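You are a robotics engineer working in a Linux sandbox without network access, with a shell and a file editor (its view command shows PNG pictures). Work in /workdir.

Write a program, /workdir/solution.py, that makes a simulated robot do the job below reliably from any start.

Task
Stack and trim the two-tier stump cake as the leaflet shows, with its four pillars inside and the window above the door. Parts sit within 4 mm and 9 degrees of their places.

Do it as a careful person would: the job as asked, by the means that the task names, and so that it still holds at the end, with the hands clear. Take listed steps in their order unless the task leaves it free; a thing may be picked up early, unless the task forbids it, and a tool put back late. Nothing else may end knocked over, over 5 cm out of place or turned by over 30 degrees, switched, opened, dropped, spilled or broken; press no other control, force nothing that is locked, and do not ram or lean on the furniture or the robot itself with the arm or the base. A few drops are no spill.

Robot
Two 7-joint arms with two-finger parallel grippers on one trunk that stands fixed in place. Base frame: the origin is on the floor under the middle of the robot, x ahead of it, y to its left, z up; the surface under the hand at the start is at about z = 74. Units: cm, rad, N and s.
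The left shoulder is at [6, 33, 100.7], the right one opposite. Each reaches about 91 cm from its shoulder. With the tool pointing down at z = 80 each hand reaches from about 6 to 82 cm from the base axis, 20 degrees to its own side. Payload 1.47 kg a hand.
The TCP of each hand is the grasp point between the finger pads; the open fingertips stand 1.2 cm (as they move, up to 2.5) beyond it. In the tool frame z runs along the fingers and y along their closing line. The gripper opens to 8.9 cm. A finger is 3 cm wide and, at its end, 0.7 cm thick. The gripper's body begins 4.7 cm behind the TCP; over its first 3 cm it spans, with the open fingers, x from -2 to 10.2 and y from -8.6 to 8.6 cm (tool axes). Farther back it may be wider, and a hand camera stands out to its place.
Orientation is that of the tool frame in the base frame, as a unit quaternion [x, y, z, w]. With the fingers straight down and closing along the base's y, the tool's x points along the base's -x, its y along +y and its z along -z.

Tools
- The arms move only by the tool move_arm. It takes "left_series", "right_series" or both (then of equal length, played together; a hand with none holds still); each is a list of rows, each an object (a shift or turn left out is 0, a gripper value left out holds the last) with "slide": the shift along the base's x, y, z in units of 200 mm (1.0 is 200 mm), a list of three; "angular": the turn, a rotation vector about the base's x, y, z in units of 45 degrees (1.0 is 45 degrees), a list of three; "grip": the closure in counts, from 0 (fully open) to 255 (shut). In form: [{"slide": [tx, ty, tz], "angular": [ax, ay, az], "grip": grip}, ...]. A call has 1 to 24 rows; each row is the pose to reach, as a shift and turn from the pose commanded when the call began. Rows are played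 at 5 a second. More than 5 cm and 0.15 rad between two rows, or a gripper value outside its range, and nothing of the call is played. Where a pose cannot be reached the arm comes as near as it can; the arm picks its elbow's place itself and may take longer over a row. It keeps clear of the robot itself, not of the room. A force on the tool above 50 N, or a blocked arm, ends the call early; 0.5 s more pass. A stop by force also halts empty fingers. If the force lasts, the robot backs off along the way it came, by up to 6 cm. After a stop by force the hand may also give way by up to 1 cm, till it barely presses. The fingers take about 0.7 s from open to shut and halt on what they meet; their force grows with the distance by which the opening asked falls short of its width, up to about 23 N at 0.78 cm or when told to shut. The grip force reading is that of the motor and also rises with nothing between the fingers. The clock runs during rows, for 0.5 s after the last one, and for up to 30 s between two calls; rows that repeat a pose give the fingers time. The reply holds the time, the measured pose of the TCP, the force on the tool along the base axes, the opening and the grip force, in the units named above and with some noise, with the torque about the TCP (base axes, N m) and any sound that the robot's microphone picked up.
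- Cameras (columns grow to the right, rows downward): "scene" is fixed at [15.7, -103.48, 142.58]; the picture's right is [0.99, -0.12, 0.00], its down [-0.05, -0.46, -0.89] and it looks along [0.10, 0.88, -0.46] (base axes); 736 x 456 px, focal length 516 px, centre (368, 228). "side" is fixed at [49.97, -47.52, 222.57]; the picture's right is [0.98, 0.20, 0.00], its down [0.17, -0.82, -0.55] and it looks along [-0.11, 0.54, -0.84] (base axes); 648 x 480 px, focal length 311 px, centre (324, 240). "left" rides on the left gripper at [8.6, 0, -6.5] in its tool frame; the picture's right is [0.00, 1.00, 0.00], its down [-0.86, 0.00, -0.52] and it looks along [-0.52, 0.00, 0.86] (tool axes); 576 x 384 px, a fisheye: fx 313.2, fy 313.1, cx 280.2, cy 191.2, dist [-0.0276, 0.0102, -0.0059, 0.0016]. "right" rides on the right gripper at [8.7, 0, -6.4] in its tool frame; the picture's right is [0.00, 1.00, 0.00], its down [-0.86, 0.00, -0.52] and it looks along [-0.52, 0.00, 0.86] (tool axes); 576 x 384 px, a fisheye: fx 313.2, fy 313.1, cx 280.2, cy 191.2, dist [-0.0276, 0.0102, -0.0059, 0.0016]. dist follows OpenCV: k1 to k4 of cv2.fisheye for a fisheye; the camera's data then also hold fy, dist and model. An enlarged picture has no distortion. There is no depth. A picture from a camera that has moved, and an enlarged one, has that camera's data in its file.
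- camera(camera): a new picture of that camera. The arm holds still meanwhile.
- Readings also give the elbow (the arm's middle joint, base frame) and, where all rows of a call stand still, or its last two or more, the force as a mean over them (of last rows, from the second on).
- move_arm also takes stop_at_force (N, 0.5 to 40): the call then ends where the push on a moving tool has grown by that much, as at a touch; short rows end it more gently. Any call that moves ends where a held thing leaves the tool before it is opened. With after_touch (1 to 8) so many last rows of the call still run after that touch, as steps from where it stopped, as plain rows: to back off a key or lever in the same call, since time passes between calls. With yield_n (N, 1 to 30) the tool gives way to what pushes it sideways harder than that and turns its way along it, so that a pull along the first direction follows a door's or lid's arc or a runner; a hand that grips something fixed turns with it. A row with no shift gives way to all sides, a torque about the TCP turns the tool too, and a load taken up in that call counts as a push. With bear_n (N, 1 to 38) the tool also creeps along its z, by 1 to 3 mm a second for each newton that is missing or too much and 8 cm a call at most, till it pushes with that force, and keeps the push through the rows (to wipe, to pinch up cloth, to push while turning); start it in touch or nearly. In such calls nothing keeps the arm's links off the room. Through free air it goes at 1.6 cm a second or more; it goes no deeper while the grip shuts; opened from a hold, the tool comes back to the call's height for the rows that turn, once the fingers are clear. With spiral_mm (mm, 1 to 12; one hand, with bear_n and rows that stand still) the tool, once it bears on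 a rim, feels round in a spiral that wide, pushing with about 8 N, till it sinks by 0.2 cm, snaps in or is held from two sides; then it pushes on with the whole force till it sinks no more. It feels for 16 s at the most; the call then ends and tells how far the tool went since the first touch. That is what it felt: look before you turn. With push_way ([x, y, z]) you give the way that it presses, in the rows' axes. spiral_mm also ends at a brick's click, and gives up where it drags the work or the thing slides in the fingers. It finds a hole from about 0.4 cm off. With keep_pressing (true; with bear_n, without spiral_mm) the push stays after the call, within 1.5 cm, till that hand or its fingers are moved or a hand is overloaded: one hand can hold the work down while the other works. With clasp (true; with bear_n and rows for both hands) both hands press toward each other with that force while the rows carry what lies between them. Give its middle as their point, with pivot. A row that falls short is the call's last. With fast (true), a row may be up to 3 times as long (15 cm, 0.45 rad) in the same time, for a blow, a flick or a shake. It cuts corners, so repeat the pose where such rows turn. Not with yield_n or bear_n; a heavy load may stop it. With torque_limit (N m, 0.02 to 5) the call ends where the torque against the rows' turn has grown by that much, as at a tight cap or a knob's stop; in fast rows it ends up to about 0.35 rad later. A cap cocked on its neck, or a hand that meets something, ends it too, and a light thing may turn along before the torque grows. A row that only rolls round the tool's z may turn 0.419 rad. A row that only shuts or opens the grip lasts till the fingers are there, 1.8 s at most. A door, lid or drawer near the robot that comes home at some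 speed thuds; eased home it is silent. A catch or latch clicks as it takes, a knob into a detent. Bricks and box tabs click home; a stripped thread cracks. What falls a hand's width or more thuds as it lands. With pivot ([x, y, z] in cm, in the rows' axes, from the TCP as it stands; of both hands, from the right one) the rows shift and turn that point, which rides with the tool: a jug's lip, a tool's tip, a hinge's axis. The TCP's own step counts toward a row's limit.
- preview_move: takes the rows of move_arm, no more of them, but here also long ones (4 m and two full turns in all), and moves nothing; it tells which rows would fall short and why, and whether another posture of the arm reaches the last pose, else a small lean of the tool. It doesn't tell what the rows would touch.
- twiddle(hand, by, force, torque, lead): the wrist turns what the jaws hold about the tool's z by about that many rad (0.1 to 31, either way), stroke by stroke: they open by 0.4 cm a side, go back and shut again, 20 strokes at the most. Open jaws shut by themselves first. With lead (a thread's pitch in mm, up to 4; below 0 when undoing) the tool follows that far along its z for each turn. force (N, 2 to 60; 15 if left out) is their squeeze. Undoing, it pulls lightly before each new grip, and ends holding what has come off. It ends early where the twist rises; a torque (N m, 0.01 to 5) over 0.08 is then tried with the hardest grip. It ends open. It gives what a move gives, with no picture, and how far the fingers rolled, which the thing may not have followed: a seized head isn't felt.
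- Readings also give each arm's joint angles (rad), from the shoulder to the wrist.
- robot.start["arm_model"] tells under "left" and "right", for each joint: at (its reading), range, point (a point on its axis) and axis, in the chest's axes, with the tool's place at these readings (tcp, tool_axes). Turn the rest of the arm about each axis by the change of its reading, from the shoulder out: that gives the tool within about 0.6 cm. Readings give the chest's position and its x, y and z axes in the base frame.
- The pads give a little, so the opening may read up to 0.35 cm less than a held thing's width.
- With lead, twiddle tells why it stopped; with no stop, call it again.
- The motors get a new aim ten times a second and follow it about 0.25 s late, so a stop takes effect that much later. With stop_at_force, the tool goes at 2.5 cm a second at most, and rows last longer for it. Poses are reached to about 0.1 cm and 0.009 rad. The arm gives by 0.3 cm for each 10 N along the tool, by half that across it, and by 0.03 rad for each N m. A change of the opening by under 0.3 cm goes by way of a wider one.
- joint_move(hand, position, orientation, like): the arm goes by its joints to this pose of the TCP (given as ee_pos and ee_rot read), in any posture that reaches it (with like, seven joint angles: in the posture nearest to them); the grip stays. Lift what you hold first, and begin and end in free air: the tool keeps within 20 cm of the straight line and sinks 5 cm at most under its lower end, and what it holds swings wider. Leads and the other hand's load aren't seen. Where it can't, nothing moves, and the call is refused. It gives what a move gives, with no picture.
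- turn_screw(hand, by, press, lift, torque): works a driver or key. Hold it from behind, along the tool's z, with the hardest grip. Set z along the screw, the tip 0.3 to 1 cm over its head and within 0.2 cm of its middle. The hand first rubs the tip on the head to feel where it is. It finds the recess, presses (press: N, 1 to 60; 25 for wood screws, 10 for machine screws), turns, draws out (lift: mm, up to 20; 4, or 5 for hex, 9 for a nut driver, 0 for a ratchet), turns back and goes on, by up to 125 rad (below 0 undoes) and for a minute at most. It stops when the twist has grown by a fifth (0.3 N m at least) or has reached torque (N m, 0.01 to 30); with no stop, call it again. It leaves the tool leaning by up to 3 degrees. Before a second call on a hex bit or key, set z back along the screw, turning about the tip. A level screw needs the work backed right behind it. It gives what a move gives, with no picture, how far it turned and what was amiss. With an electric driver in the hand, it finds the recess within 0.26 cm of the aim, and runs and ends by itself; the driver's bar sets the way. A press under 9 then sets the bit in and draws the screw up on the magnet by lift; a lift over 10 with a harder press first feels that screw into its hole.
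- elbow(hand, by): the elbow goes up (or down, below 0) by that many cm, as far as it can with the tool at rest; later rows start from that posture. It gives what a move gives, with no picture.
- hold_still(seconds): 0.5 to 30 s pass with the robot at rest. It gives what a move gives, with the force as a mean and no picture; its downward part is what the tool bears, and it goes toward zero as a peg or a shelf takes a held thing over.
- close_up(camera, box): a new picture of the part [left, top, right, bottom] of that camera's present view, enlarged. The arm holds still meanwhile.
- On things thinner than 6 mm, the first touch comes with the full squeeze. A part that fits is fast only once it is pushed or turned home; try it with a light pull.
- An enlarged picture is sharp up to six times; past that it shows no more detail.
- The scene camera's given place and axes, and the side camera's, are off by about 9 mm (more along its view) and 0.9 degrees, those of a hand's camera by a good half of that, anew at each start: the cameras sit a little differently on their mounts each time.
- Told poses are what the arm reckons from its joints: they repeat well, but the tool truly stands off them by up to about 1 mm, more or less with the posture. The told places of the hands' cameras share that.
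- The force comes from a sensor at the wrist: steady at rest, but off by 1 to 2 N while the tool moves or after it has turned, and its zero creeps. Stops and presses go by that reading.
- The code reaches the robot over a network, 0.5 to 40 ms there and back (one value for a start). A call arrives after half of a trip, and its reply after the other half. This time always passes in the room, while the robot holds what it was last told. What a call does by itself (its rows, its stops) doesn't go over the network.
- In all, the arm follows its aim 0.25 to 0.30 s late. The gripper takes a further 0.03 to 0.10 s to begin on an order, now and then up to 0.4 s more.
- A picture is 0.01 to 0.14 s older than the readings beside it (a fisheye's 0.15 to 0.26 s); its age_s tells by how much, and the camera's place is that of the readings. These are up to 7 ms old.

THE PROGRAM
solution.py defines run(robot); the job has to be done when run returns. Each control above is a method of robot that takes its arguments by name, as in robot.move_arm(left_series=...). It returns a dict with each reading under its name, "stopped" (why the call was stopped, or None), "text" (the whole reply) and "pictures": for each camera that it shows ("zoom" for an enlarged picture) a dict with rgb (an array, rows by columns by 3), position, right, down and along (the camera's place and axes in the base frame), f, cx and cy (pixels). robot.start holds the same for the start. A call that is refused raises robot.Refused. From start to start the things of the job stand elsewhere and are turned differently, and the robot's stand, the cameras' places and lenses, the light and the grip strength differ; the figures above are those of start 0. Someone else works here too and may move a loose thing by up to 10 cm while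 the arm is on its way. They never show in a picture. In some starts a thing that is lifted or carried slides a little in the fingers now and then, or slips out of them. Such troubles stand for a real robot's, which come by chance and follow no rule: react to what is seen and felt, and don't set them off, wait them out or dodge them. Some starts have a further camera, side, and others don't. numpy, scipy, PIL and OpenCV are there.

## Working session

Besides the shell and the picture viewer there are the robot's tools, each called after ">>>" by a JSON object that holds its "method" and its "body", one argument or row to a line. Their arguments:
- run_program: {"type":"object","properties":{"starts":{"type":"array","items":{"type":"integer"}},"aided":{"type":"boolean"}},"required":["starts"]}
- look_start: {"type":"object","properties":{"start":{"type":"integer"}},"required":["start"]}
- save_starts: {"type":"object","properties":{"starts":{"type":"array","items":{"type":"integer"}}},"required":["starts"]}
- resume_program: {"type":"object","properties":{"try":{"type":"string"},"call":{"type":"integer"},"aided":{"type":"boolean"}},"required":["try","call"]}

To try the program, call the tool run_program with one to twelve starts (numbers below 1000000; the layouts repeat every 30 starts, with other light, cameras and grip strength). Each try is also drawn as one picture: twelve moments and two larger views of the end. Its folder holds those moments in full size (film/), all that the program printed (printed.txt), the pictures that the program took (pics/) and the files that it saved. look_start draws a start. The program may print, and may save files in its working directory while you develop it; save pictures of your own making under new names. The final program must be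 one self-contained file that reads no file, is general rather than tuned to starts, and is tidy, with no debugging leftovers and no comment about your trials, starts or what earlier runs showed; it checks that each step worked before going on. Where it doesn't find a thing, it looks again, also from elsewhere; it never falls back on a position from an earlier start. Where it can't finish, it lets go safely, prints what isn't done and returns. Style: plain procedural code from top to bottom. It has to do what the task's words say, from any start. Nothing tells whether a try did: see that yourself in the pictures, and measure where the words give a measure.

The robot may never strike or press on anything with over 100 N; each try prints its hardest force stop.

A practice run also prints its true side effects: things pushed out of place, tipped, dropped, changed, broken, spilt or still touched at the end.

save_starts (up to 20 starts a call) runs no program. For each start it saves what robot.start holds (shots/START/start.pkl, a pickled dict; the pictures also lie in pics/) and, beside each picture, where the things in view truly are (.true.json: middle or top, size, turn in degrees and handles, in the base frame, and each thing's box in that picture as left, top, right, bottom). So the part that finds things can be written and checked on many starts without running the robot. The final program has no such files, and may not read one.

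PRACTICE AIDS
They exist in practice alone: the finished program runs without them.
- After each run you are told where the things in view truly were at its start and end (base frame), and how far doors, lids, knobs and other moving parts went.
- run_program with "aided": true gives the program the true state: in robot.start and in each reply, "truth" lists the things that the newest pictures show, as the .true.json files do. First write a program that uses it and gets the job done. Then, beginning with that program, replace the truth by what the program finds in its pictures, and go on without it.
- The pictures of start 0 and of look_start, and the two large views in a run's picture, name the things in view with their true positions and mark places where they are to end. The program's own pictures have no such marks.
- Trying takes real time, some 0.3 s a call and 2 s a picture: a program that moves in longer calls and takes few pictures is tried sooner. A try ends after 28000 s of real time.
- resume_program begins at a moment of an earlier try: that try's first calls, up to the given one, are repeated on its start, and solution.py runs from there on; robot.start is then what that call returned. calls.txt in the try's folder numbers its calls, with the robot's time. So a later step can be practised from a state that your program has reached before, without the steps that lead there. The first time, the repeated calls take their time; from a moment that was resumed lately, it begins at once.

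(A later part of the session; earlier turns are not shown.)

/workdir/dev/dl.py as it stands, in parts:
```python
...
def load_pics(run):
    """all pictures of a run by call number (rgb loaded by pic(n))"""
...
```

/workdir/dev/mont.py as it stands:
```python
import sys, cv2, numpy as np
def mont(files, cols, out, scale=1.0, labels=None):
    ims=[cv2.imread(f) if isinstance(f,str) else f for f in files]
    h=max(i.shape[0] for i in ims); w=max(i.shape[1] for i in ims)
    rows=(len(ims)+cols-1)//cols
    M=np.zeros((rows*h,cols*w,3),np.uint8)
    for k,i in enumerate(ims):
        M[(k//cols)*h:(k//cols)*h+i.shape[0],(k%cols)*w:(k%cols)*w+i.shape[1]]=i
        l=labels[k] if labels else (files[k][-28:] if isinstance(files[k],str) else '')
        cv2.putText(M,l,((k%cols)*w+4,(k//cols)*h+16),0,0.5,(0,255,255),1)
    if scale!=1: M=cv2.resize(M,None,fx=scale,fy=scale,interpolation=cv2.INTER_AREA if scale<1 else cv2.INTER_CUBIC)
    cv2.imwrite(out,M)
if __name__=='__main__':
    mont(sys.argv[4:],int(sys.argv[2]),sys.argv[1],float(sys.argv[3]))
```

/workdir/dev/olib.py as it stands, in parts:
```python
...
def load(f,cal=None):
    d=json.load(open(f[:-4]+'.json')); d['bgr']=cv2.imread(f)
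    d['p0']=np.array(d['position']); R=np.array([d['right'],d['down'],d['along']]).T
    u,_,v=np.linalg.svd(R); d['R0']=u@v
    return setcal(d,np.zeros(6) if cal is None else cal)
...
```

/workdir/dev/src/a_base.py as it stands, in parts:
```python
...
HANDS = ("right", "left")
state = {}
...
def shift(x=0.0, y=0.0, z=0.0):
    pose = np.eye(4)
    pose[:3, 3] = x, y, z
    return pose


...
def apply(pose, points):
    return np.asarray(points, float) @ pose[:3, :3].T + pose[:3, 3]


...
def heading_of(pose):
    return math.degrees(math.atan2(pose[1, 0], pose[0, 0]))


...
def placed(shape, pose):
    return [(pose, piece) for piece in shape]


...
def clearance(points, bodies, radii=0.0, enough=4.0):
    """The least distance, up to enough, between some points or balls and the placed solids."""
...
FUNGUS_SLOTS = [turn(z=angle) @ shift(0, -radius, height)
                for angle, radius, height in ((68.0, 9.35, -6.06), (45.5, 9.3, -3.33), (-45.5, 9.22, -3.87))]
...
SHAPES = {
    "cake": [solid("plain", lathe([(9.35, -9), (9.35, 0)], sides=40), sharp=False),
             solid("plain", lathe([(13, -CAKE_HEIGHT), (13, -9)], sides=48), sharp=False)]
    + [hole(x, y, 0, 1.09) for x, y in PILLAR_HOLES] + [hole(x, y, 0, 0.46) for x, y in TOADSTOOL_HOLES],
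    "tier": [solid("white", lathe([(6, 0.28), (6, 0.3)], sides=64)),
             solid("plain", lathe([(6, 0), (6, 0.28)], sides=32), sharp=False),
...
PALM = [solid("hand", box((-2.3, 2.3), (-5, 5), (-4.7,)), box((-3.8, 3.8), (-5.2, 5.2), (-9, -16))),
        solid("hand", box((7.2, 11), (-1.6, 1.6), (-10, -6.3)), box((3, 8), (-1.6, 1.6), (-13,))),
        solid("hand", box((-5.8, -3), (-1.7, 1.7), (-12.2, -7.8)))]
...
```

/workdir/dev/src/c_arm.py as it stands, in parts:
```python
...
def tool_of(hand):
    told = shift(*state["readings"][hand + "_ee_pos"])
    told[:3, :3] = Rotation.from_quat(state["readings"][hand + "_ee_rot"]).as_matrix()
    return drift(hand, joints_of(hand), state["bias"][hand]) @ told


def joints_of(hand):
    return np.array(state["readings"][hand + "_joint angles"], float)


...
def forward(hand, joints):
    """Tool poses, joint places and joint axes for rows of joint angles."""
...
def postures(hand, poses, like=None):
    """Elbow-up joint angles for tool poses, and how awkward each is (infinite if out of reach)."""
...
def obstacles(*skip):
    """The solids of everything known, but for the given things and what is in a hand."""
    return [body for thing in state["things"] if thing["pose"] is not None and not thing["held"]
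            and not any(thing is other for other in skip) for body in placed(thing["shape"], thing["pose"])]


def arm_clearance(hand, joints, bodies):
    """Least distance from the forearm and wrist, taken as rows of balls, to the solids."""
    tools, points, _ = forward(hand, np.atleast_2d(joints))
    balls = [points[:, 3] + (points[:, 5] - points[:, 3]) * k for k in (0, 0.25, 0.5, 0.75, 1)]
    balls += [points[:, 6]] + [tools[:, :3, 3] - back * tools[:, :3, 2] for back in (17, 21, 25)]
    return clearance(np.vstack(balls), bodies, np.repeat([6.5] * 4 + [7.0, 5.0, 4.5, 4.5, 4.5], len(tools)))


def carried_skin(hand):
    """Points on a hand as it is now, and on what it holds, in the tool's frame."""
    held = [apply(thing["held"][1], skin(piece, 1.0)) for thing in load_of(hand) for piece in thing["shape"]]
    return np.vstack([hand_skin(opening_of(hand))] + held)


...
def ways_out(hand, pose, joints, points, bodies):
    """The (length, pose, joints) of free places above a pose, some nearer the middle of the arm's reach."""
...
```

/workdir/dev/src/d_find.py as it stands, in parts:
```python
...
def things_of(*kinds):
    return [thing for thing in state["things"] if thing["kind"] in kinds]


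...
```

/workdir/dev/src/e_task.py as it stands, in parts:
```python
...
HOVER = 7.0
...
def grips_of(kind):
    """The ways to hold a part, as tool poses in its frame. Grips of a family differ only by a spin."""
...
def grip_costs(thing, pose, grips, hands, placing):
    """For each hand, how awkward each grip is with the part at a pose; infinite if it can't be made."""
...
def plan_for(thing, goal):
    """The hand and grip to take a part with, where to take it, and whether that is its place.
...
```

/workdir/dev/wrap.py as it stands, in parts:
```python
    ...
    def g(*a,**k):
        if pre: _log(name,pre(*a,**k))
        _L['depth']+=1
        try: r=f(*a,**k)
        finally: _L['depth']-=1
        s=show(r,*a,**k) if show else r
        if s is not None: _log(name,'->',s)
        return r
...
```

```bash
cd /workdir/dev; sed -n 330,550p src/e_task.py; cat wrap.py; cat dl.py; cat lg.sh resume.sh x_drop.py
```

```text
    for a, b in tries:
        if not holds(hand, grip) or not measure_held(thing, grip):
            break
        home = goal @ inv(thing["held"][1])
        end = shift(*-way * stop_short(thing, goal, home)) @ home
        if clearance(apply(end, hand_skin(opening_of(hand))), obstacles(*things_of("board"))) < -0.2:
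            break
        unsure = np.array([0.0, 0, 1]) if abs(way[2]) < 0.5 else np.cross(home[:3, 1], way)
        unsure /= norm(unsure)
        line = shift(*(a * unsure + b * np.cross(way, unsure))) @ home
        if short_by(thing, goal) > depth + 1:
            slide(hand, shift(*-way * (depth + 1.1)) @ line, step=1.0)
        slide(hand, shift(*-way * (depth + 0.45)) @ line, step=0.3, guard=4)
        went = slide(hand, shift(*-way * (depth - 0.6)) @ line, step=0.08, guard=2.5)
        if (went or short_by(thing, goal) < depth - 0.45) and holds(hand, grip):
            yield line
        back = max(0.5, depth + 0.7 - short_by(thing, goal))
        if not holds(hand, grip) or not slide(hand, shift(*-way * back) @ tool_of(hand), step=0.3, guard=8, settle=2):
            break


def push_home(thing, grip, goal, line):
    """Pushes a part on till it touches home, or as far as the fingers may go, easing it where it binds."""
    hand, way = thing["held"][0], goal[:3, :3] @ WAYS[thing["kind"]][0]
    across = np.cross(line[:3, 1], way) / norm(np.cross(line[:3, 1], way))
    end = stop_short(thing, goal, line) or -0.5
    for ease in (0, 0.08, -0.08, 0.16, -0.16):
        eased = shift(*ease * across) @ line
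        if ease:
            slide(hand, shift(*-way * (short_by(thing, goal) + 0.2)) @ eased)
        went = short_by(thing, goal) < end + 1 or slide(hand, shift(*-way * (end + 0.9)) @ eased, step=0.25, guard=4)
        if went and slide(hand, shift(*-way * end) @ eased, step=0.08, guard=3) or short_by(thing, goal) < max(end, 0) + 0.25:
            return True
    return short_by(thing, goal) < max(end, 0) + (0.5 if thing["kind"] == "tier" else 0.9)


def insert(thing, plan, base):
    """Carries a held part to the cake, measures both, and puts it in. False if it is still out."""
    hand, grip = plan["hand"], plan["grip"]
    way, depth, _ = WAYS[thing["kind"]]
    seat = inv(base["pose"]) @ plan["target"]
    for _ in range(2):
        if not holds(hand, grip) or not measure_base(base, grip, hand, base["pose"] @ seat @ grip["tool"]):
            return False
        goal = base["pose"] @ seat
        out = -goal[:3, :3] @ way
        if travel(hand, shift(*out * (depth + 1.2) + (0, 0, 0.6)) @ goal @ inv(thing["held"][1])):
            if any(push_home(thing, grip, goal, line) for line in feel_in(thing, grip, goal, depth)):
                return True
            if holds(hand, grip):
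                slide(hand, shift(*out * (depth + 1.5 - short_by(thing, goal))) @ tool_of(hand), step=0.5, guard=8)
    return False


def set_down(thing, grip, pose, base=None):
    """Lowers a held part till it rests, at a pose or else on a free spot, and lets go."""
    hand, rack = thing["held"][0], things_of("rack")[0]
    spots = ([pose] if base is None or base is rack else []) + free_spots(thing)
    spot = next((spot for spot in spots if not holds(hand, grip) or travel(hand, shift(z=4) @ spot @ inv(thing["held"][1]))), None)
    if holds(hand, grip):
        line = next(feel_in(thing, grip, pose, RACK_TOP - RACK_FLOOR), None) if spot is pose and base is rack else None
        thing["base"] = None if line is None else rack
        if line is None and spot is not None and base is not rack and measure_held(thing, grip):
            line = spot @ inv(thing["held"][1])
        if line is None or slide(hand, shift(z=0.6) @ line, step=0.4, guard=3):
            slide(hand, shift(z=-30 if line is None else -2) @ tool_of(hand), step=0.2 if line is None else 0.08, guard=2.5)
    let_go(hand, thing, grip)


def drag_clear(thing):
    """Draws a part that leaves the fingers no room toward free space, with the shut fingers on its top."""
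    corners, choices, moves = corners_of(thing["shape"], thing["pose"]), [], []
    top = corners[corners[:, 2] > corners[:, 2].max() - 0.1].mean(0)
    bodies = [body for body in obstacles(thing, *things_of("board")) if body[1]["colour"] != "table"]
    for heading, back, pitch in itertools.product(range(0, 360, 20), (0, 180), (0, 20, -20)):
        move = turn(z=heading) @ shift(3) @ turn(z=-heading)
        tool = shift(*top) @ aim(heading + back, pitch) @ shift(z=-fingertip(0))
        if all_clear([tool, move @ tool, shift(z=HOVER / 2) @ tool], hand_skin(0), bodies, 0.3):
            farther = norm(abs(apply(move, top)[:2]) - (48, 25))
            choices.append((0.2 * farther + abs(pitch) / 10 - 3 * clearance(apply(move, corners), bodies), shift(z=HOVER) @ tool))
            moves.append(move[:3, 3])
    hand = go_to_best(HANDS, choices) if choices else None
    if hand:
        above = tool_of(hand)
        move = moves[np.argmin([cost / 100 + norm(pose - above) for cost, pose in choices])]
        set_opening(hand, 0.1)
        if (slide(hand, shift(z=0.6 - HOVER) @ above, step=0.5, guard=4)
                and not slide(hand, shift(z=-0.6 - HOVER) @ above, step=0.08, guard=2.5)):
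            play(hand, [(move * k / 10, np.zeros(3)) for k in range(1, 11)], bear_n=3)
            thing["pose"] = shift(*0.7 * move) @ thing["pose"]
        slide(hand, shift(z=HOVER) @ tool_of(hand), step=1.5)


def seated(thing, goal, slack):
    """Whether a part is within slack of its place ("home"), short of it ("partly") or elsewhere (None)."""
    error, middle = inv(goal) @ thing["pose"], thing["shape"][0]["middle"]
    off = apply(error, middle) - middle
    turned = norm(turn_of(error)) if thing["kind"] in ("door", "fungus", "tier") else tilt_of(error)
    if norm(off) < slack and turned < 8:
        return "home"
    return "partly" if norm(np.cross(off, WAYS[thing["kind"]][0])) < 0.6 and norm(off) < 3 and turned < 15 else None


def sits(thing, hand, goal):
    """Checks in one or two pictures how a part that was let go sits at its place."""
    points, axes = corners_of(thing["shape"], goal, 0.8), upright_axes(thing, goal)
    sigma = (0.1, 0.1, 0.3, 0.3, 0.3, 0.1) if thing["kind"] == "pillar" else (0.3, 0.3, 0.15, 4, 4, 4)
    starts = [np.r_[goal[:3, :3] @ WAYS[thing["kind"]][0] * -out, 0, 0, 0] for out in (0.7, 1.4)]
    pics, verdict = [zoom(hand, points)], None
    while True:
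        pose, support = best_fit(pics, thing["shape"], goal, sigma, neighbours(thing), axes, starts)
        if support > 0.45:
            thing["pose"] = pose
            verdict = seated(thing, goal, 0.25 if len(pics) == 1 else 0.35)
        pic = view([hand], points, pics, skip=[thing]) if len(pics) == 1 and verdict != "home" else None
        if not pic:
            return verdict
        pics.append(pic)


def carry(thing, plan, base, seat):
    """Grips a part and takes it where the plan says. True if it is then seen to sit at its seat."""
    hand, grip, spin = plan["hand"], plan["grip"], inv(base["pose"] @ seat) @ plan["target"]
    if not grasp(thing, hand, grip):
        thing["misses"].append(grip["family"])
        if thing["base"]:
            thing["base"] = thing["base"] if len(thing["misses"]) < 2 else None
            take_stock()
    elif not lift(thing):
        thing["misses"].append(grip["family"])
        let_go(hand, thing, grip)
        thing["pose"], thing["base"] = thing["from"]
    elif not plan["final"]:
        thing["moves"] += 1
        set_down(thing, grip, plan["target"])
    elif insert(thing, plan, base):
        let_go(hand, thing, grip)
        verdict = sits(thing, hand, base["pose"] @ seat @ spin)
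        thing["base"] = base if verdict else None
        return verdict == "home"
    elif holds(hand, grip):
        thing["misses"].append(grip["family"])
        set_down(thing, grip, *thing["from"])
    else:
        let_go(hand, thing, grip)
        goal = base["pose"] @ seat @ spin
        if norm((thing["pose"] - goal)[:3, 3]) < WAYS[thing["kind"]][1] + 3 and sits(thing, hand, goal) == "home":
            return True
        take_stock()
    return False


def fit_part(kind, base, seat):
    """Puts one part of a kind at its seat on the large or the small tier, trying again as needed."""
    for _ in range(10):
        thing = min((thing for thing in things_of(kind) if not thing["done"]),
                    key=lambda thing: (thing["base"] is not base, len(thing["misses"]), thing["pose"] is None, -thing["moves"]))
        if not locate(thing):
            return False
        home = seated(thing, base["pose"] @ seat, 0.25) == "home"
        plan = None if home else plan_for(thing, base["pose"] @ seat)
        if home or plan and carry(thing, plan, base, seat):
            thing["done"], thing["base"] = True, base
            return True
        if not plan:
            thing["misses"].append(None)
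            if kind != "tier" and not thing["base"]:
                drag_clear(thing)
    return False


def prepare(robot):
    """Finds the cake, calibrates both hand cameras on it and surveys the table."""
    start = robot.start
    state.clear()
    state.update({"robot": robot, "readings": dict(start), "table": 74.0, "things": [], "surveys": 0, "places": {},
                  "busy": None, "arm": {hand: read_arm(start, hand) for hand in HANDS},
                  "bias": {hand: np.zeros(7) for hand in HANDS}, "mount": {hand: np.eye(4) for hand in HANDS}})
    state["first"] = {hand: read_picture(hand, start["pictures"][hand]) for hand in HANDS}
    state["table tint"] = {hand: table_tint(pic) for hand, pic in state["first"].items()}
    cake = add_thing("cake")
    cake["pose"] = find_cake([state["first"]["right"]], 0.55)
    for move in ((-4, -10, 2), (0, 18, 0), (8, -8, 0)):
        if cake["pose"] is None and slide("right", shift(*move) @ tool_of("right"), settle=2):
            cake["pose"] = find_cake([snap("right")], 0.55)
    if cake["pose"] is None:
        return False
    room = add_thing("room", find_leaflet(list(state["first"].values()), cake))
    if not any(calibrate(cake) for _ in range(3)):
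        return False
    state["table"] = room["pose"][2, 3] = cake["pose"][2, 3] - CAKE_HEIGHT
    rack = add_thing("rack", shift(z=-100))
    for kind, places in RACK_PLACES.items():
        for x, y in places:
            add_thing(kind, rack["pose"] @ shift(x, y, RACK_FLOOR), base=rack)
    for kind in ("tier", "ring", "door") + ("fungus",) * 3 + ("toadstool",) * 2:
        add_thing(kind)
    take_stock()
    return True


def run(robot):
    if not prepare(robot):
        print("Nothing is done: the large tier could not be found and measured.")
        return
    cake, tier = things_of("cake")[0], things_of("tier")[0]
    steps = [("pillar", cake, shift(x, y, -9.0)) for x, y in PILLAR_HOLES]
    steps += [("tier", cake, TIER_SEAT), ("door", cake, DOOR_SLOT)]
    steps += [("fungus", cake, slot) for slot in FUNGUS_SLOTS]
    steps += [("toadstool", cake, shift(x, y)) for x, y in TOADSTOOL_HOLES]
    steps += [("candle", tier, shift(x, y, TIER_HEIGHT - WAYS["candle"][1])) for x, y in CANDLE_HOLES]
    while steps and fit_part(*steps[0]):
        steps.pop(0)
    for hand in HANDS:
        park(hand)
    print("Not done: " + ", ".join(kind for kind, _, _ in steps) if steps else "The cake is stacked and trimmed.")


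# ================================================================ DEV ONLY
import pickle as _pk, time as _tm, os as _os, traceback as _tb, functools as _ft, sys as _sys
_L=dict(n=0,calls=[],lines=[],depth=0,t0=_tm.time(),truth={},ims=0,treal=0.0)
_OUT=_os.environ.get('DEVOUT','.')
def _log(*a):
    _L['lines'].append('%4d %5.0f '%(_L['n'],state.get('readings',{}).get('time_s',0))+' '*_L['depth']+' '.join(str(x) for x in a))
def _r(v,n=2): return np.round(np.asarray(v,float),n).tolist()
def _ps(T): return None if T is None else '%s h%.1f t%.1f'%(_r(T[:3,3]),math.degrees(math.atan2(T[1,0],T[0,0])),tilt_of(T))
def _six(D): return _r(D[:3,3])+_r(turn_of(D),1)
_call0=call
def call(control,**kw):
    t=_tm.time(); _L['n']+=1
    try: r=_call0(control,**kw)
    except Exception as e:
        _L['calls'].append((control,kw,('refused',str(e)))); _log('REFUSED',control,str(e)[:200]); raise
    _L['treal']+=_tm.time()-t
    _L['calls'].append((control,kw,{k:(v if k!='pictures' else {a:{c:d for c,d in b.items() if c!='rgb'} for a,b in v.items()}) for k,v in r.items()}))
    if r['stopped']:
        h='left' if 'left_series' in kw or kw.get('hand')=='left' else 'right'
        _log('stop',str(r['stopped'])[:90] if 'changed by as much' not in r['stopped'] else 'touch',kw.get('stop_at_force'),_r(tool_of(h)[:3,3]),'F',r.get(h+'_wrist_force'))
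    for l in r['text'].split('\n'):
        if 'sound' in l.lower() or 'thud' in l or 'heard' in l: _log('SOUND',l[:150])
    return r
_L['fits']=[]; _L['pics']=[]
def _slim(p): return {k:v for k,v in p.items() if k!='rgb' and isinstance(k,str) and k not in COLOURS}
def _kind(shape): return next((k for k,v in SHAPES.items() if v is shape),shape)
_rp0=read_picture
def read_picture(*a):
    p=_rp0(*a); p['n']=_L['n']; _L['pics'].append(_slim(p)); return p
_fit0=fit
def fit(pics,shape,pose,sigma,others=(),reach=0.6,axes=None):
    P,q=_fit0(pics,shape,pose,sigma,others,reach,axes)
    who=_sys._getframe(1).f_code.co_name
    if who=='best_fit': who=_sys._getframe(2).f_code.co_name+'+'
    if who!='recognise' and not any(f['n']==_L['n'] and f['who']==who for f in _L['fits'][-1:]):
        _L['fits'].append(dict(n=_L['n'],who=who,pics=[_slim(p) for p in pics],kind=_kind(shape),pose=pose,sigma=sigma,others=list(others),reach=reach,axes=axes,out=P,q=q,tint=state['table tint']))
    if who not in('recognise',):
        A=pose if axes is None else axes
        _log('fit',who,_six(inv(A)@P@inv(pose)@A),'sup %.2f'%q)
        _save(pics[-1],shape,P,others,who)
    return P,q
def _save(pic,shape,P,others,who):
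    im=np.ascontiguousarray(pic['rgb'][...,::-1].clip(0,255).astype(np.uint8))
    e=find_edges(pic,shape,P,list(others),0.12)
    if e:
        w=apply(P,e['points'])
        for u,r,k in zip(project(pic,w),misfit(e,w),e['worth']):
            cv2.circle(im,tuple(np.round(u*4).astype(int)),6 if pic['dist'] is None else 2,(0,255,0) if abs(r)<.07 and k>.12 else (255,0,255),-1,cv2.LINE_AA,2)
    cv2.imwrite(_OUT+'/f%04d_%s.jpg'%(_L['n'],who),im,[1,85])
def _trace(name,show=None,pre=None):
    f=globals()[name]
    def g(*a,**k):
        if pre: _log(name,pre(*a,**k))
        _L['depth']+=1
        try: r=f(*a,**k)
        finally: _L['depth']-=1
        s=show(r,*a,**k) if show else r
        if s is not None: _log(name,'->',s)
        return r
    globals()[name]=g
def _rec(r,thing,pics,mid):
    _save(pics[-1],thing['shape'],r[0],[],'rec%d'%_L['ims']); _L['ims']+=1
    return '%s %s %.2f n%d'%(thing['kind'],_ps(r[0]),r[1],len(pics))
_trace('recognise',_rec)
_ls0=least_squares
def least_squares(*a):
    o=_ls0(*a); _log('cost %.0f'%o.cost); return o
_trace('calibrate',lambda r,c:'%s %s '%(r,_ps(c['pose']))+' '.join('%s %s'%(_six(state['mount'][h]),_r(state['bias'][h])) for h in HANDS))
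_trace('find_tier',lambda r,k,p,*a,**kw:'%s %s %.2f'%(k,_ps(r[0]),r[1]) if _L['depth']!=1 or state['surveys'] else None)
_trace('find_rack',lambda r,*a:str(_ps(r)))
_trace('find_leaflet',lambda r,*a:_ps(r))
_trace('find_ring',lambda r,*a:str(_ps(r)))
_trace('find_boards',lambda r,*a:[(_ps(p),_r(s[0]['corners'][-1,:2]*2,1)) for p,s in r])
_trace('free_move',lambda r,h,g:None if r else 'FAILED %s to %s from %s'%(h,_ps(g),_ps(tool_of(h))))
_trace('go_to_best',lambda r,*a:None if r else 'FAILED')
_trace('plan_for',lambda r,t,g:'NONE' if r is None else '%s fam%d c%.1f final %s w%.1f pick %s put %s'%(r['hand'],r['grip']['family'],r['cost'],r['final'],r['grip']['opening'],_ps(t['pose']@r['grip']['tool']),_ps(r['target']@r['grip']['tool'])))
_MID={'door':('door',(0,0,-.1)),'fungus':('fungus',(0,-.125,.15)),'toadstool':('toadstool',(0,0,.92)),'pillar':('pillar',(0,0,4.575)),'tier':('small',(0,0,2.65)),'candle':('candle',(0,0,3.75)),'cake':('large',(0,0,-5.1))}
def _err(kind,P):
    T=next((c[2]['truth'] for c in _L['calls'][::-1] if c[0] in('camera','close_up') and 'truth' in c[2]),None)
    if T is None or P is None: return ''
    T=[t for t in (T['things'] if isinstance(T,dict) else T) if _MID[kind][0] in t['name'] and 'board' not in t['name']]
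    if not T: return 'unseen'
    c=apply(P,_MID[kind][1]); t=min(T,key=lambda t:norm(c-t['centre']))
    return 'ERR %s yaw %.0f/%.0f tilt %.0f/%.0f'%(_r(c-t['centre']),math.degrees(math.atan2(P[1,0],P[0,0])),t['yaw'],tilt_of(P),t['tilt'])
_trace('grasp',lambda r,t,h,g:'%s open %.2f gf %.1f at %s %s'%(r,opening_of(h),state['readings'][h+'_grip_force'],_ps(t['pose']),_err(t['kind'],t['pose'])))
_trace('measure_held',lambda r,t,g:'%s %s'%(r,_err(t['kind'],tool_of(t['held'][0])@t['held'][1])))
_trace('measure_base',lambda r,b,*a:'%s %s'%(r,_err(b['kind'],b['pose'])))
_trace('sits',lambda r,t,h,g:'%s %s %s'%(r if r=='home' else 'FALSE '+str(r),_six(inv(g)@t['pose']),_err(t['kind'],t['pose'])))
_fi0=feel_in
def feel_in(t,g,goal,d):
    for line in _fi0(t,g,goal,d):
        _log('feel_in -> in at %s'%_six(inv(goal)@tool_of(t['held'][0])@t['held'][1])); yield line
    _log('feel_in -> FAILED')
_trace('push_home',lambda r,t,g,goal,*a:'%s end %s'%(r,_six(inv(goal)@tool_of(t['held'][0])@t['held'][1])))
for _n in('inspect','locate','insert','measure_tier','lift','glide','swing'): _trace(_n,lambda r,*a,**k:None if r else 'FALSE')
_trace('drag_clear',lambda r,t:_ps(t['pose']),lambda t:_ps(t['pose']))
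_trace('take_stock',lambda r:None,lambda:'')
_trace('set_down',lambda r,*a:None,lambda t,g,p,*a:_ps(p))
_trace('fit_part',lambda r,*a:None if r else 'FAILED',lambda k,b,s:'=== '+k)
_L.update(step=0,skip=0,resume=None)
_fp0=fit_part
def fit_part(*a):
    _L['step']+=1
    if _L['step']<=_L['skip']: return True
    _pk.dump((_L['step'],_L['n'],dict({k:v for k,v in state.items() if k not in('robot','survey','readings')},readings={k:v for k,v in state['readings'].items() if k!='pictures'},first={h:dict(_slim(p),rgb=p['rgb'].astype(np.uint8)) for h,p in state['first'].items()})),open(_OUT+'/state_%04d.pkl'%_L['n'],'wb'))
    return _fp0(*a)
_prep0=prepare
def prepare(robot):
    if not _L['resume']: return _prep0(robot)
    step,_L['n0'],s=_pk.load(open(_L['resume'],'rb')); _L['skip']=step-1
    s.setdefault('bias',{h:np.zeros(7) for h in HANDS}); state.update(s); state['robot']=robot; state['readings'].update(robot.start)
    for t in state['things']:
        if t['kind'] in SHAPES: t['shape']=SHAPES[t['kind']]
        t.setdefault('moves',0); t.setdefault('rough',False)
    return True
_run0=run
def run(robot):
    try: _run0(robot)
    except BaseException: _log(_tb.format_exc()); print(_tb.format_exc()[-700:])
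    open(_OUT+'/log.txt','w').write('\n'.join(_L['lines'])+'\n')
    _pk.dump((_L['calls'],robot.start),open(_OUT+'/calls.pkl','wb'))
    _pk.dump(_L['fits'],open(_OUT+'/fits.pkl','wb'))
    _pk.dump(dict(pics=[_slim(p) for p in _L['pics']],tint=state['table tint'],mount=state['mount'],bias=state['bias'],table=state['table']),open(_OUT+'/pics.pkl','wb'))
    bad=[l[11:].strip()[:60] for l in _L['lines'] if any(w in l for w in('FAIL','FALSE','REFUSED','NONE','False','SOUND'))]
    print('calls',_L['n'],'sim %.0f real %.0f robot %.0f'%(state['readings']['time_s'],_tm.time()-_L['t0'],_L['treal']),'flags',len(bad),bad[:4])
"""offline helpers: loads the src pieces into this namespace"""
import glob,json,pickle,os,sys,time
_d=os.path.dirname(os.path.abspath(__file__))
for _f in sorted(glob.glob(_d+'/src/*.py')): exec(compile(open(_f).read(),_f,'exec'))
from mont import mont
np.set_printoptions(precision=3,suppress=True,linewidth=160)
def reset():
    state.update({'bias':{h:np.zeros(7) for h in HANDS},'mount':{h:np.eye(4) for h in HANDS},'table':74.0,'table tint':{},'fisheye':{}})
def load_start(n):
    reset(); s=pickle.load(open(f'/workdir/shots/{n}/start.pkl','rb')); out={}
    state['readings']=dict(s); state['arm']={h:read_arm(s,h) for h in HANDS}
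    for h in HANDS:
        out[h]=read_picture(h,s['pictures'][h]); state['table tint'][h]=table_tint(out[h])
    return s,out
def load_png(f,hand,opening=8.88):
    d=json.load(open(f[:-4]+'.json')); d['rgb']=cv2.imread(f)[...,::-1]
    p=read_picture(hand,d,np.eye(4),opening); return read_picture(hand,d,p['told']@inv(LENS),opening)
def draw(pic,shape,pose,others=(),im=None,reach=0.12):
    im=np.ascontiguousarray(pic['rgb'][...,::-1].clip(0,255).astype(np.uint8)) if im is None else im
    e=find_edges(pic,shape,pose,list(others),reach)
    if e:
        w=apply(pose,e['points'])
        for u,r,k in zip(project(pic,w),misfit(e,w),e['worth']):
            cv2.circle(im,tuple(np.round(u*4).astype(int)),6 if pic['dist'] is None else 2,(0,255,0) if abs(r)<.07 and k>.12 else (255,0,255),-1,cv2.LINE_AA,2)
    return im

def load_fits(run):
    """recorded fit inputs of a run, with their pictures"""
    run=sorted(glob.glob('/workdir/runs/%s*'%run))[0]
    calls,start=pickle.load(open(run+'/calls.pkl','rb'))
    files=dict(zip([k+1 for k,c in enumerate(calls) if c[0] in('camera','close_up') and not isinstance(c[2],tuple)],sorted((f for f in glob.glob(run+'/pics/*.png') if '/000_' not in f),key=lambda f:int(os.path.basename(f).split('_')[0]))))
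    fits=pickle.load(open(run+('/fits.pkl' if os.path.exists(run+'/fits.pkl') else '/replay/fits.pkl'),'rb'))
    for f in fits:
        for p in f['pics']: p['file']=files.get(p['n'])
    return fits
def wake(f):
    state['table tint']=f['tint']
    for p in f['pics']:
        p['rgb']=cv2.GaussianBlur(np.asarray(cv2.imread(p['file'])[...,::-1],np.float32),(0,0),0.6 if p['dist'] is not None else 1.0)
    f['shape']=SHAPES[f['kind']] if isinstance(f['kind'],str) else f['kind']
    return f
def six(D): return np.r_[D[:3,3].round(2),turn_of(D).round(1)]

def load_pics(run):
    """all pictures of a run by call number (rgb loaded by pic(n))"""
    run=sorted(glob.glob('/workdir/runs/%s*'%run))[0]
    calls,start=pickle.load(open(run+'/calls.pkl','rb'))
    files=dict(zip([k+1 for k,c in enumerate(calls) if c[0] in('camera','close_up') and not isinstance(c[2],tuple)],sorted((f for f in glob.glob(run+'/pics/*.png') if '/000_' not in f),key=lambda f:int(os.path.basename(f).split('_')[0]))))
    d=pickle.load(open(run+('/pics.pkl' if os.path.exists(run+'/pics.pkl') else '/replay/pics.pkl'),'rb'))
    state.update({'table tint':d['tint'],'mount':d['mount'],'offset':d.get('offset'),'bias':d.get('bias',{h:np.zeros(7) for h in HANDS}),'table':d['table']})
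    P={p['n']:p for p in d['pics'] if p['n']}
    def pic(n):
        p=P[n]; p['file']=files[n]
        if 'rgb' not in p: p['rgb']=cv2.GaussianBlur(np.asarray(cv2.imread(p['file'])[...,::-1],np.float32),(0,0),0.6 if p['dist'] is not None else 1.0)
        t=calls[n-1][2].get('truth'); p['truth']=t['things'] if isinstance(t,dict) else t
        return p
    return pic,sorted(P),calls
def wire(p,shape,pose,others=(),gamma=0.7):
    im=cv2.imread(p['file']); im=(255*(im/im.max())**gamma).astype(np.uint8)
    return draw(p,shape,pose,others,im)
#!/bin/bash
# lg.sh RUN FROM TO
awk -v a=$2 -v b=${3:-99999} '$1>=a && $1<=b' $(ls -d /workdir/runs/$1* | head -1)/log.txt | grep -v "fit measure_base\|fit sits\|fit grasp\|fit measure_held\|find_tier\|fit calibrate\|fit find_rack\|find_boards" | sed 's/  */ /g; s/; the commanded pose is now the None//' | cut -c1-170
#!/bin/bash
# resume.sh STATEFILE [extra.py]
cd /workdir/dev
cat src/*.py wrap.py > ../solution.py; echo "_L['resume']='$(realpath $1)'" >> ../solution.py; [ -n "$2" ] && cat $2 >> ../solution.py
python3 -m py_compile ../solution.py && wc -l ../solution.py
_DROP={'pillar':2,'door':1,'toadstool':1,'candle':1}
_play0=play
def play(hand,rows,**o):
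    if _sys._getframe(1).f_code.co_name=='glide' and load_of(hand):
        t=load_of(hand)[0]; k=t['kind']
        if 'rng' not in _L: _L['rng']=np.random.default_rng(int(abs(state['robot'].start['left_ee_pos'][0])*100))
        if _L.get('last')!=id(t['from']):
            _L['last']=id(t['from']); _DROP[k]=_DROP.get(k,0)-1
            if _DROP[k]==0:
                n=int(_L['rng'].integers(1,min(len(rows),10)+1))
                _play0(hand,rows[:n]); w=opening_of(hand)
                set_opening(hand,w+1.0); set_opening(hand,max(0.2,w-0.6))
                _log('INJECTED drop',k,_ps(tool_of(hand)@t['held'][1])); return False
    return _play0(hand,rows,**o)
```

```bash
cd /workdir/dev; ls ../runs | tail -30; ./lg.sh 016_start3 470 700 | head -120
```

```text
004_start1
005_start1
006_start1
007_start1
008_start1
009_start1
009_start2
009_start4
010_start4
011_start4
012_start1
012_start2
012_start4
012_start5
013_start4
014_start5
015_start0
015_start1
015_start11
015_start14
015_start17
015_start19
015_start2
015_start3
015_start4
015_start7
016_start3
016_start5
016_start6
016_start7
 471 831 stop touch 3 [41.21, -9.95, 78.74] F [-1.0, 0.0, -0.8]
 471 831 push_home -> True end [0.03, 0.14, -0.04, 0.1, 0.2, -0.2]
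 478 838 sits -> home [-0.07, 0.11, -0.12, -1.9, 0.5, -0.5] ERR [-0.03, 0.09, 0.02] yaw -91/-91 tilt 2/0
 478 838 fit_part === fungus
 489 854 recognise -> fungus [44.31, -28.36, 75.36] h167.8 t0.7 0.98 n2
 489 854 plan_for -> left fam16 c5.9 final False w5.7 pick [44.59, -27.09, 77.28] h-132.2 t179.3 put [54.56, 42.45, 76.47] h-120.0 t180.0
 492 869 free_move -> FAILED left to [44.62, -27.01, 84.28] h-132.2 t179.3 from [33.04, 50.01, 111.99] h0.0 t179.5
 492 869 grasp -> False open 4.98 gf 0.1 at [44.31, -28.36, 75.36] h167.8 t0.7 ERR [-0.06, -0.03, 0.01] yaw 168/168 tilt 1/0
 498 877 recognise -> fungus [46.84, -58.84, 74.61] h-164.6 t0.4 0.98 n2
 498 877 plan_for -> right fam0 c2.1 final True w6.0 pick [46.35, -57.03, 76.6] h105.4 t175.8 put [48.36, -20.39, 80.17] h-112.0 t176.0
 507 893 grasp -> True open 4.45 gf 16.9 at [46.83, -58.89, 74.61] h-164.7 t0.4 ERR [-0.1, -0.07, 0.06] yaw -165/-165 tilt 0/0
 513 907 measure_base -> True ERR [-0.15, -0.03, 0.05] yaw -90/-90 tilt 0/0
 517 913 measure_held -> True ERR [-0.12, -0.01, 0.12] yaw -22/-22 tilt 0/0
 520 918 feel_in -> in at [0.06, -2.22, 0.04, 0.3, -0.0, -0.3]
 522 923 stop touch 3 [48.43, -20.4, 80.26] F [0.3, -0.6, -0.3]
 522 923 push_home -> True end [-0.02, 0.06, -0.01, 0.3, -0.0, 0.1]
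 525 926 sits -> home [-0.05, 0.05, -0.1, 2.3, 0.2, -0.3] ERR [-0.13, -0.05, 0.03] yaw -22/-23 tilt 2/3
 525 926 fit_part === fungus
 535 940 recognise -> fungus [33.61, -28.09, 74.6] h-105.4 t0.5 0.97 n2
 535 940 plan_for -> left fam0 c2.2 final True w6.0 pick [31.8, -27.6, 76.58] h164.6 t175.5 put [44.73, -17.99, 82.92] h-134.5 t176.0
 542 952 grasp -> True open 4.48 gf 16.0 at [33.69, -28.09, 74.6] h-105.2 t0.6 ERR [-0.03, -0.05, 0.05] yaw -105/-105 tilt 1/0
 547 960 measure_base -> True ERR [-0.13, 0.02, 0.05] yaw -90/-90 tilt 0/0
 550 965 measure_held -> True ERR [0.01, 0.07, 0.02] yaw -45/-45 tilt 0/1
 553 970 feel_in -> in at [-0.02, -2.21, 0.02, -0.0, -0.4, 0.3]
 555 975 stop touch 3 [44.78, -17.92, 82.89] F [-0.5, -0.7, 0.0]
 555 975 push_home -> True end [-0.0, 0.1, -0.0, 0.1, 0.3, -0.2]
 558 978 sits -> home [-0.04, 0.02, -0.02, 2.4, 0.4, -0.1] ERR [-0.05, 0.02, 0.05] yaw -45/-45 tilt 2/3
 558 978 fit_part === fungus
 570 997 recognise -> fungus [44.35, -28.35, 75.41] h168.0 t0.7 0.97 n2
 570 997 plan_for -> left fam7 c8.9 final False w6.0 pick [44.63, -27.09, 77.29] h-102.0 t179.3 put [39.56, 35.55, 76.44] h90.0 t180.0
 573 1010 free_move -> FAILED left to [44.7, -27.04, 84.29] h-102.0 t179.3 from [32.99, 50.01, 112.06] h-89.7 t179.7
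 573 1010 grasp -> False open 5.97 gf 0.0 at [44.35, -28.35, 75.41] h168.0 t0.7 ERR [-0.02, -0.02, 0.05] yaw 168/168 tilt 1/0
 580 1018 recognise -> fungus [44.32, -28.37, 75.39] h167.9 t0.9 0.96 n2
 580 1018 plan_for -> left fam19 c9.1 final False w5.7 pick [44.62, -27.11, 77.3] h-72.1 t179.1 put [39.56, 35.55, 76.47] h120.0 t180.0
 583 1033 free_move -> FAILED left to [44.7, -27.06, 84.3] h-72.1 t179.1 from [32.98, 49.97, 112.07] h-89.7 t179.7
 583 1033 grasp -> False open 5.97 gf 0.1 at [44.32, -28.37, 75.39] h167.9 t0.9 ERR [-0.05, -0.05, 0.04] yaw 168/168 tilt 1/0
 590 1044 recognise -> fungus [44.33, -28.35, 75.35] h168.1 t0.9 0.96 n2
 590 1044 plan_for -> left fam21 c9.6 final False w5.7 pick [44.62, -27.05, 77.65] h-71.6 t159.9 put [39.58, 35.51, 76.86] h120.0 t160.0
 603 1076 grasp -> True open 4.22 gf 18.0 at [44.39, -28.32, 75.36] h167.9 t0.9 ERR [0.02, 0.01, 0.01] yaw 168/168 tilt 1/0
 605 1079 set_down [39.56, 36.82, 74.54] h0.0 t0.0
 610 1091 measure_held -> True ERR [-0.03, -0.12, -0.02] yaw 0/0 tilt 0/1
 612 1096 stop touch 2.5 [39.69, 35.45, 76.89] F [0.0, 0.1, 0.1]
 620 1107 recognise -> fungus [39.59, 36.87, 74.61] h-0.1 t0.1 0.97 n2
 620 1107 plan_for -> right fam2 c6.0 final True w6.0 pick [39.58, 34.87, 76.76] h-90.1 t168.9 put [44.71, -1.99, 82.53] h134.5 t169.0
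 636 1134 grasp -> False open 5.97 gf 0.0 at [39.68, 36.87, 74.62] h-0.1 t0.1 ERR [0.08, 0.05, 0.07] yaw -0/0 tilt 0/0
 647 1148 inspect -> FALSE
 647 1148 take_stock 
 668 1177 find_rack -> [59.78, 19.49, 73.99] h-83.0 t0.0
 668 1177 recognise -> fungus [43.3, 41.18, 74.65] h7.8 t1.4 0.61 n3
 668 1177 recognise -> toadstool [43.03, 23.52, 75.31] h-153.8 t68.0 0.28 n4
 668 1177 recognise -> toadstool [62.18, 5.99, 74.88] h-171.8 t72.1 0.52 n4
 676 1195 recognise -> fungus [43.29, 41.15, 74.59] h7.1 t0.3 0.93 n2
 676 1195 plan_for -> NONE
 676 1195 drag_clear [43.29, 41.15, 74.59] h7.1 t0.3
 680 1214 stop touch 2.5 [43.51, 40.46, 77.93] F [-0.2, -0.2, 1.0]
 682 1218 drag_clear -> [44.34, 39.33, 74.59] h7.1 t0.3
 687 1224 recognise -> fungus [44.33, 39.74, 74.59] h6.2 t0.2 0.95 n2
 687 1224 plan_for -> NONE
 687 1224 drag_clear [44.33, 39.74, 74.59] h6.2 t0.2
 691 1242 stop touch 2.5 [44.42, 38.99, 77.93] F [0.2, -0.4, 0.8]
 693 1247 drag_clear -> [46.3, 39.03, 74.59] h6.2 t0.2
 698 1253 recognise -> fungus [45.9, 39.18, 74.64] h6.0 t0.2 0.98 n2
 698 1253 plan_for -> NONE
 698 1253 drag_clear [45.9, 39.18, 74.64] h6.0 t0.2
```

```bash
cd /workdir/dev; cat > t30.py <<'EOF'
from dl import *
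step,n,s=pickle.load(open('/workdir/runs/016_start3/state_0558.pkl','rb')); state.update(s)
for t in state['things']:
    if t['kind'] in SHAPES: t['shape']=SHAPES[t['kind']]
    print(t['kind'],t['done'],None if t['pose'] is None else (t['pose'][:3,3].round(1),round(heading_of(t['pose']))))
cake=things_of('cake')[0]
th=[t for t in things_of('fungus') if not t['done']][0]
goal=cake['pose']@FUNGUS_SLOTS[2]
grips=grips_of('fungus')
pl=grip_costs(th,goal,grips,HANDS,True)
for h in HANDS: print(h,pl[h][:26])
tool=goal@grips[0]['tool']
for h in HANDS:
    j,c=postures(h,[tool,shift(z=7)@tool]); print(h,j,c, state['arm'][h]['limits'])
    print(arm_clearance(h,j,obstacles(th)))
EOF
OMP_NUM_THREADS=1 python3 t30.py
```

```text
cake False (array([ 52.6, -10. ,  84.3]), -90)
room False (array([ 70.1, -11. ,  74. ]), 0)
rack False (array([59.8, 19.4, 74. ]), -83)
pillar True (array([56.7, -7.9, 75.3]), -15)
pillar True (array([ 52.6, -12.1,  75.2]), 105)
pillar True (array([ 56.8, -12. ,  75.3]), -30)
pillar True (array([52.5, -7.9, 75.3]), -90)
candle False (array([56.7, 22.1, 74.5]), -83)
candle False (array([57.2, 18.1, 74.5]), -83)
candle False (array([57.6, 14.1, 74.5]), -83)
tier True (array([ 54.7, -10. ,  84.5]), -90)
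ring False (array([ 61.4, -38.8,  74. ]), 0)
door True (array([43.4, -9.9, 77.9]), -91)
fungus False (array([ 44.3, -28.4,  75.4]), 168)
fungus True (array([ 49. , -18.6,  78.1]), -22)
fungus True (array([ 46. , -16.6,  80.9]), -45)
toadstool False (array([62.1,  5.9, 75. ]), -171)
toadstool False (array([42.9, 24.5, 75.1]), -178)
board False (array([44.6, 18.7, 74. ]), 27)
board False (array([ 42.2, -38.5,  74. ]), 90)
right [1.838 1.755 2.241   inf   inf   inf   inf   inf   inf   inf   inf   inf   inf   inf   inf   inf   inf   inf   inf   inf   inf   inf 1.838 1.755 2.241   inf]
left [inf inf inf inf inf inf inf inf inf inf inf inf inf inf inf inf inf inf inf inf inf inf inf inf inf inf]
right [[ 0.699  0.285 -0.004  2.126 -0.102  0.728 -1.576]
 [ 0.7    0.166 -0.002  2.061 -0.087  0.912 -1.595]] [0.002 0.001] [[-3.054 -2.025 -3.054 -0.052 -3.054 -1.658 -3.054]
 [ 3.054  2.059  3.054  3.159  3.054  3.107  3.054]]
4.0
left [[ 1.237  0.375 -0.523  2.075  0.298  0.689  2.872]
 [ 1.184  0.233 -0.475  2.018  0.148  0.851  2.976]] [1.566   inf] [[-3.054 -2.025 -3.054 -0.052 -3.054 -1.658 -3.054]
 [ 3.054  2.059  3.054  3.159  3.054  3.107  3.054]]
4.0
```

```bash
cd /workdir/dev; cat > t31.py <<'EOF'
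from dl import *
step,n,s=pickle.load(open('/workdir/runs/016_start3/state_0558.pkl','rb')); state.update(s)
calls,start=pickle.load(open('/workdir/runs/016_start3/calls.pkl','rb'))
for c in calls[:573]:
    if isinstance(c[2],dict): state['readings'].update(c[2])
for t in state['things']:
    if t['kind'] in SHAPES: t['shape']=SHAPES[t['kind']]
th=[t for t in things_of('fungus') if not t['done']][0]
grips=grips_of('fungus'); g=[x for x in grips if x['family']==7][0]
goal=th['pose']@g['tool']@shift(0,0,-HOVER); print(goal[:3,3],heading_of(goal))
hand='left'
here,points=tool_of(hand),carried_skin(hand)
print(here[:3,3],tool_of('right')[:3,3],joints_of(hand))
bodies = obstacles() + placed(PALM, tool_of('right'))
(joints,),(cost,)=postures(hand,[goal]); print(joints,cost)
A=ways_out(hand,here,joints_of(hand),points,bodies);B=ways_out(hand,goal,joints,points,bodies)
for a in A: print('A',a[0],a[1][:3,3],a[2])
for a in B: print('B',a[0],a[1][:3,3],a[2])
for (r,up,first),(r2,down,last) in itertools.product(A,B):
    path=np.linspace(first,last,3+int(abs(first-last).max()/0.07))
    P=forward(hand,path)[0]
    print(round(r),round(r2),arm_clearance(hand,path,bodies).__round__(1),min(clearance(apply(p,points),bodies) for p in P).__round__(1),P[:,2,3].min().round(1))
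t0=time.time(); p=plan_for(th,things_of('cake')[0]['pose']@FUNGUS_SLOTS[2]); print(time.time()-t0)
EOF
OMP_NUM_THREADS=1 python3 t31.py
```

```text
[ 44.624 -27.014  84.244] -102.21640889205449
[ 32.992  50.01  112.055] [ 32.994 -49.974 111.992] [-0.56  -0.518  0.     2.082 -0.003  1.574 -2.126]
[ 0.996  1.1    0.001  0.706  0.01   1.329 -0.791] 2.261871987739466
A 0 [ 32.992  50.01  112.055] [-0.56  -0.518  0.     2.082 -0.003  1.574 -2.126]
A 6.0 [ 32.992  50.01  118.055] [-0.558 -0.456  0.     1.858 -0.005  1.738 -2.124]
A 12.0 [ 32.992  50.01  124.055] [-0.558 -0.361  0.     1.591 -0.005  1.909 -2.124]
A 9.17877987534291 [ 37.492  50.01  120.055] [-0.501 -0.306  0.008  1.674 -0.003  1.772 -2.059]
A 19.0 [ 32.992  50.01  131.055] [-0.557 -0.182  0.     1.173 -0.006  2.148 -2.125]
A 21.02379604162864 [ 41.992  50.01  131.055] [-0.444  0.147  0.009  0.777 -0.008  2.215 -2.005]
B 0 [ 44.624 -27.014  84.244] [ 0.996  1.1    0.001  0.706  0.01   1.329 -0.791]
0 0 4.0 -0.3 84.2
6 0 4.0 0.7 84.2
12 0 4.0 1.3 84.2
9 0 4.0 0.7 84.2
19 0 4.0 1.4 84.2
21 0 4.0 1.4 84.2
9.401948928833008
```

```bash
cd /workdir/dev; for r in 5 6 7 3; do echo == $r; grep -n "INJECTED\|take_stock\|recognise -> pillar\|plan_for -> NONE" ../runs/016_start$r/log.txt | head -12 | cut -c1-150; done; cat mont.py
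```

```text
== 5
17:  43    56 take_stock 
47: 105   163       INJECTED drop pillar [59.06, 23.93, 90.48] h-100.1 t2.7
52: 110   170  take_stock 
64: 131   193   recognise -> pillar [57.99, -10.33, 81.59] h-13.8 t95.2 0.12 n2
65: 131   193   recognise -> pillar [64.24, -25.18, 79.81] h161.9 t94.1 0.25 n1
66: 131   193   recognise -> pillar [9.66, -43.96, 74.86] h166.7 t85.6 0.18 n1
67: 138   219    recognise -> pillar [56.4, -21.14, 78.26] h-174.6 t87.8 0.36 n2
68: 140   222    recognise -> pillar [56.38, -19.92, 78.02] h175.6 t86.8 0.34 n3
74: 169   267   take_stock 
86: 190   291    recognise -> pillar [24.45, -8.46, 75.14] h150.7 t73.5 0.15 n1
87: 190   291    recognise -> pillar [59.9, -24.47, 83.23] h41.4 t115.4 0.18 n1
88: 190   291    recognise -> pillar [23.69, -28.28, 74.89] h140.6 t81.8 0.16 n1
== 6
17:  42    59 take_stock 
49: 106   176       INJECTED drop pillar [57.59, 7.19, 90.75] h-109.3 t2.1
54: 110   182  take_stock 
66: 131   208   recognise -> pillar [45.32, 20.47, 75.72] h27.7 t96.3 0.18 n1
67: 131   208   recognise -> pillar [50.15, -99.5, 75.84] h-18.0 t101.9 0.60 n1
68: 131   208   recognise -> pillar [35.19, 22.47, 74.75] h143.4 t90.9 0.23 n1
72: 168   279   take_stock 
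84: 190   308    recognise -> pillar [51.13, -23.57, 76.46] h-174.7 t91.7 0.84 n1
85: 190   308    recognise -> pillar [92.14, 79.25, 76.1] h-115.5 t118.1 0.87 n1
86: 190   308    recognise -> pillar [59.34, -18.83, 81.07] h-125.7 t102.9 0.17 n1
90: 206   344    recognise -> pillar [54.24, -23.81, 76.57] h-27.9 t98.1 0.04 n2
91: 209   347    recognise -> pillar [54.52, -25.15, 77.7] h23.1 t90.1 0.32 n3
== 7
17:  44    55 take_stock 
47: 106   163       INJECTED drop pillar [57.0, 17.98, 90.59] h-123.6 t2.7
52: 111   170  take_stock 
64: 131   194   recognise -> pillar [66.51, 17.77, 74.99] h9.8 t87.8 0.69 n3
65: 131   194   recognise -> pillar [54.51, -19.36, 80.12] h-16.9 t108.8 0.20 n2
66: 131   194   recognise -> pillar [14.5, -33.76, 73.84] h104.9 t81.6 0.49 n1
67: 140   225    recognise -> pillar [66.46, 17.77, 74.85] h9.9 t89.9 0.90 n2
68: 140   225  plan_for -> NONE
98: 200   326    recognise -> pillar [57.7, 16.26, 74.88] h8.9 t90.1 0.93 n2
99: 200   326  plan_for -> NONE
103: 213   351    recognise -> pillar [66.52, 17.44, 74.89] h-171.2 t90.1 0.82 n2
104: 213   351  plan_for -> NONE
== 3
17:  43    57 take_stock 
47: 110   184       INJECTED drop pillar [62.66, 18.56, 87.5] h-119.4 t0.5
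52: 115   191  take_stock 
64: 136   220   recognise -> pillar [62.43, 19.24, 77.8] h101.3 t90.5 0.81 n3
65: 136   220   recognise -> pillar [56.11, -33.48, 80.0] h-2.4 t103.5 0.21 n2
66: 136   220   recognise -> pillar [16.0, -38.24, 75.35] h92.1 t87.8 0.34 n2
67: 145   249    recognise -> pillar [60.62, 28.21, 77.68] h-78.6 t90.1 0.92 n2
68: 145   249  plan_for -> NONE
96: 212   373    recognise -> pillar [59.8, 28.48, 77.61] h101.5 t89.8 0.90 n2
97: 212   373  plan_for -> NONE
101: 223   394    recognise -> pillar [60.74, 19.91, 77.64] h-78.3 t89.8 0.91 n2
102: 223   394  plan_for -> NONE
import sys, cv2, numpy as np
def mont(files, cols, out, scale=1.0, labels=None):
    ims=[cv2.imread(f) if isinstance(f,str) else f for f in files]
    h=max(i.shape[0] for i in ims); w=max(i.shape[1] for i in ims)
    rows=(len(ims)+cols-1)//cols
    M=np.zeros((rows*h,cols*w,3),np.uint8)
    for k,i in enumerate(ims):
        M[(k//cols)*h:(k//cols)*h+i.shape[0],(k%cols)*w:(k%cols)*w+i.shape[1]]=i
        l=labels[k] if labels else (files[k][-28:] if isinstance(files[k],str) else '')
        cv2.putText(M,l,((k%cols)*w+4,(k//cols)*h+16),0,0.5,(0,255,255),1)
    if scale!=1: M=cv2.resize(M,None,fx=scale,fy=scale,interpolation=cv2.INTER_AREA if scale<1 else cv2.INTER_CUBIC)
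    cv2.imwrite(out,M)
if __name__=='__main__':
    mont(sys.argv[4:],int(sys.argv[2]),sys.argv[1],float(sys.argv[3]))
```

```bash
cd /workdir/dev; cat > t32.py <<'EOF'
from dl import *
ims=[];lab=[]
for r in (5,6,7,3):
    pic,ns,calls=load_pics('016_start%d'%r)
    sel=[n for n in ns if 110<n<=136 and pic(n)['dist'] is not None][:6]
    print(r,sel)
    T={}
    for n in sel:
        for t in pic(n)['truth']:
            if 'pillar' in t['name']: T[t['name']]=(t['centre'],t['tilt'])
    print(T)
    if r in(5,6):
        for n in sel[:6]:
            if pic(n)['hand']=='left' or True: ims.append(pic(n)['file']); lab.append('%d %d'%(r,n))
mont(ims,3,'/workdir/pics/m1.png',0.9,lab)
EOF
OMP_NUM_THREADS=1 python3 t32.py
```

```text
5 [113, 116, 119, 125, 128, 131]
{'cake pillar': ([62.3, 30.2, 79.1], 0)}
6 [114, 116, 119, 125, 128, 131]
{'cake pillar': ([66.6, 16.3, 79.1], 0), 'pillar block': ([63.3, 23.9, 75.4], 0)}
7 [113, 116, 119, 125, 128, 131]
{'cake pillar': ([60.1, 23.2, 79.1], 0), 'pillar block': ([57.7, 31.2, 75.4], 0)}
3 [118, 121, 124, 130, 133, 136]
{'cake pillar': ([63.5, 12.0, 79.1], 0), 'pillar block': ([59.9, 19.5, 75.4], 0)}
```

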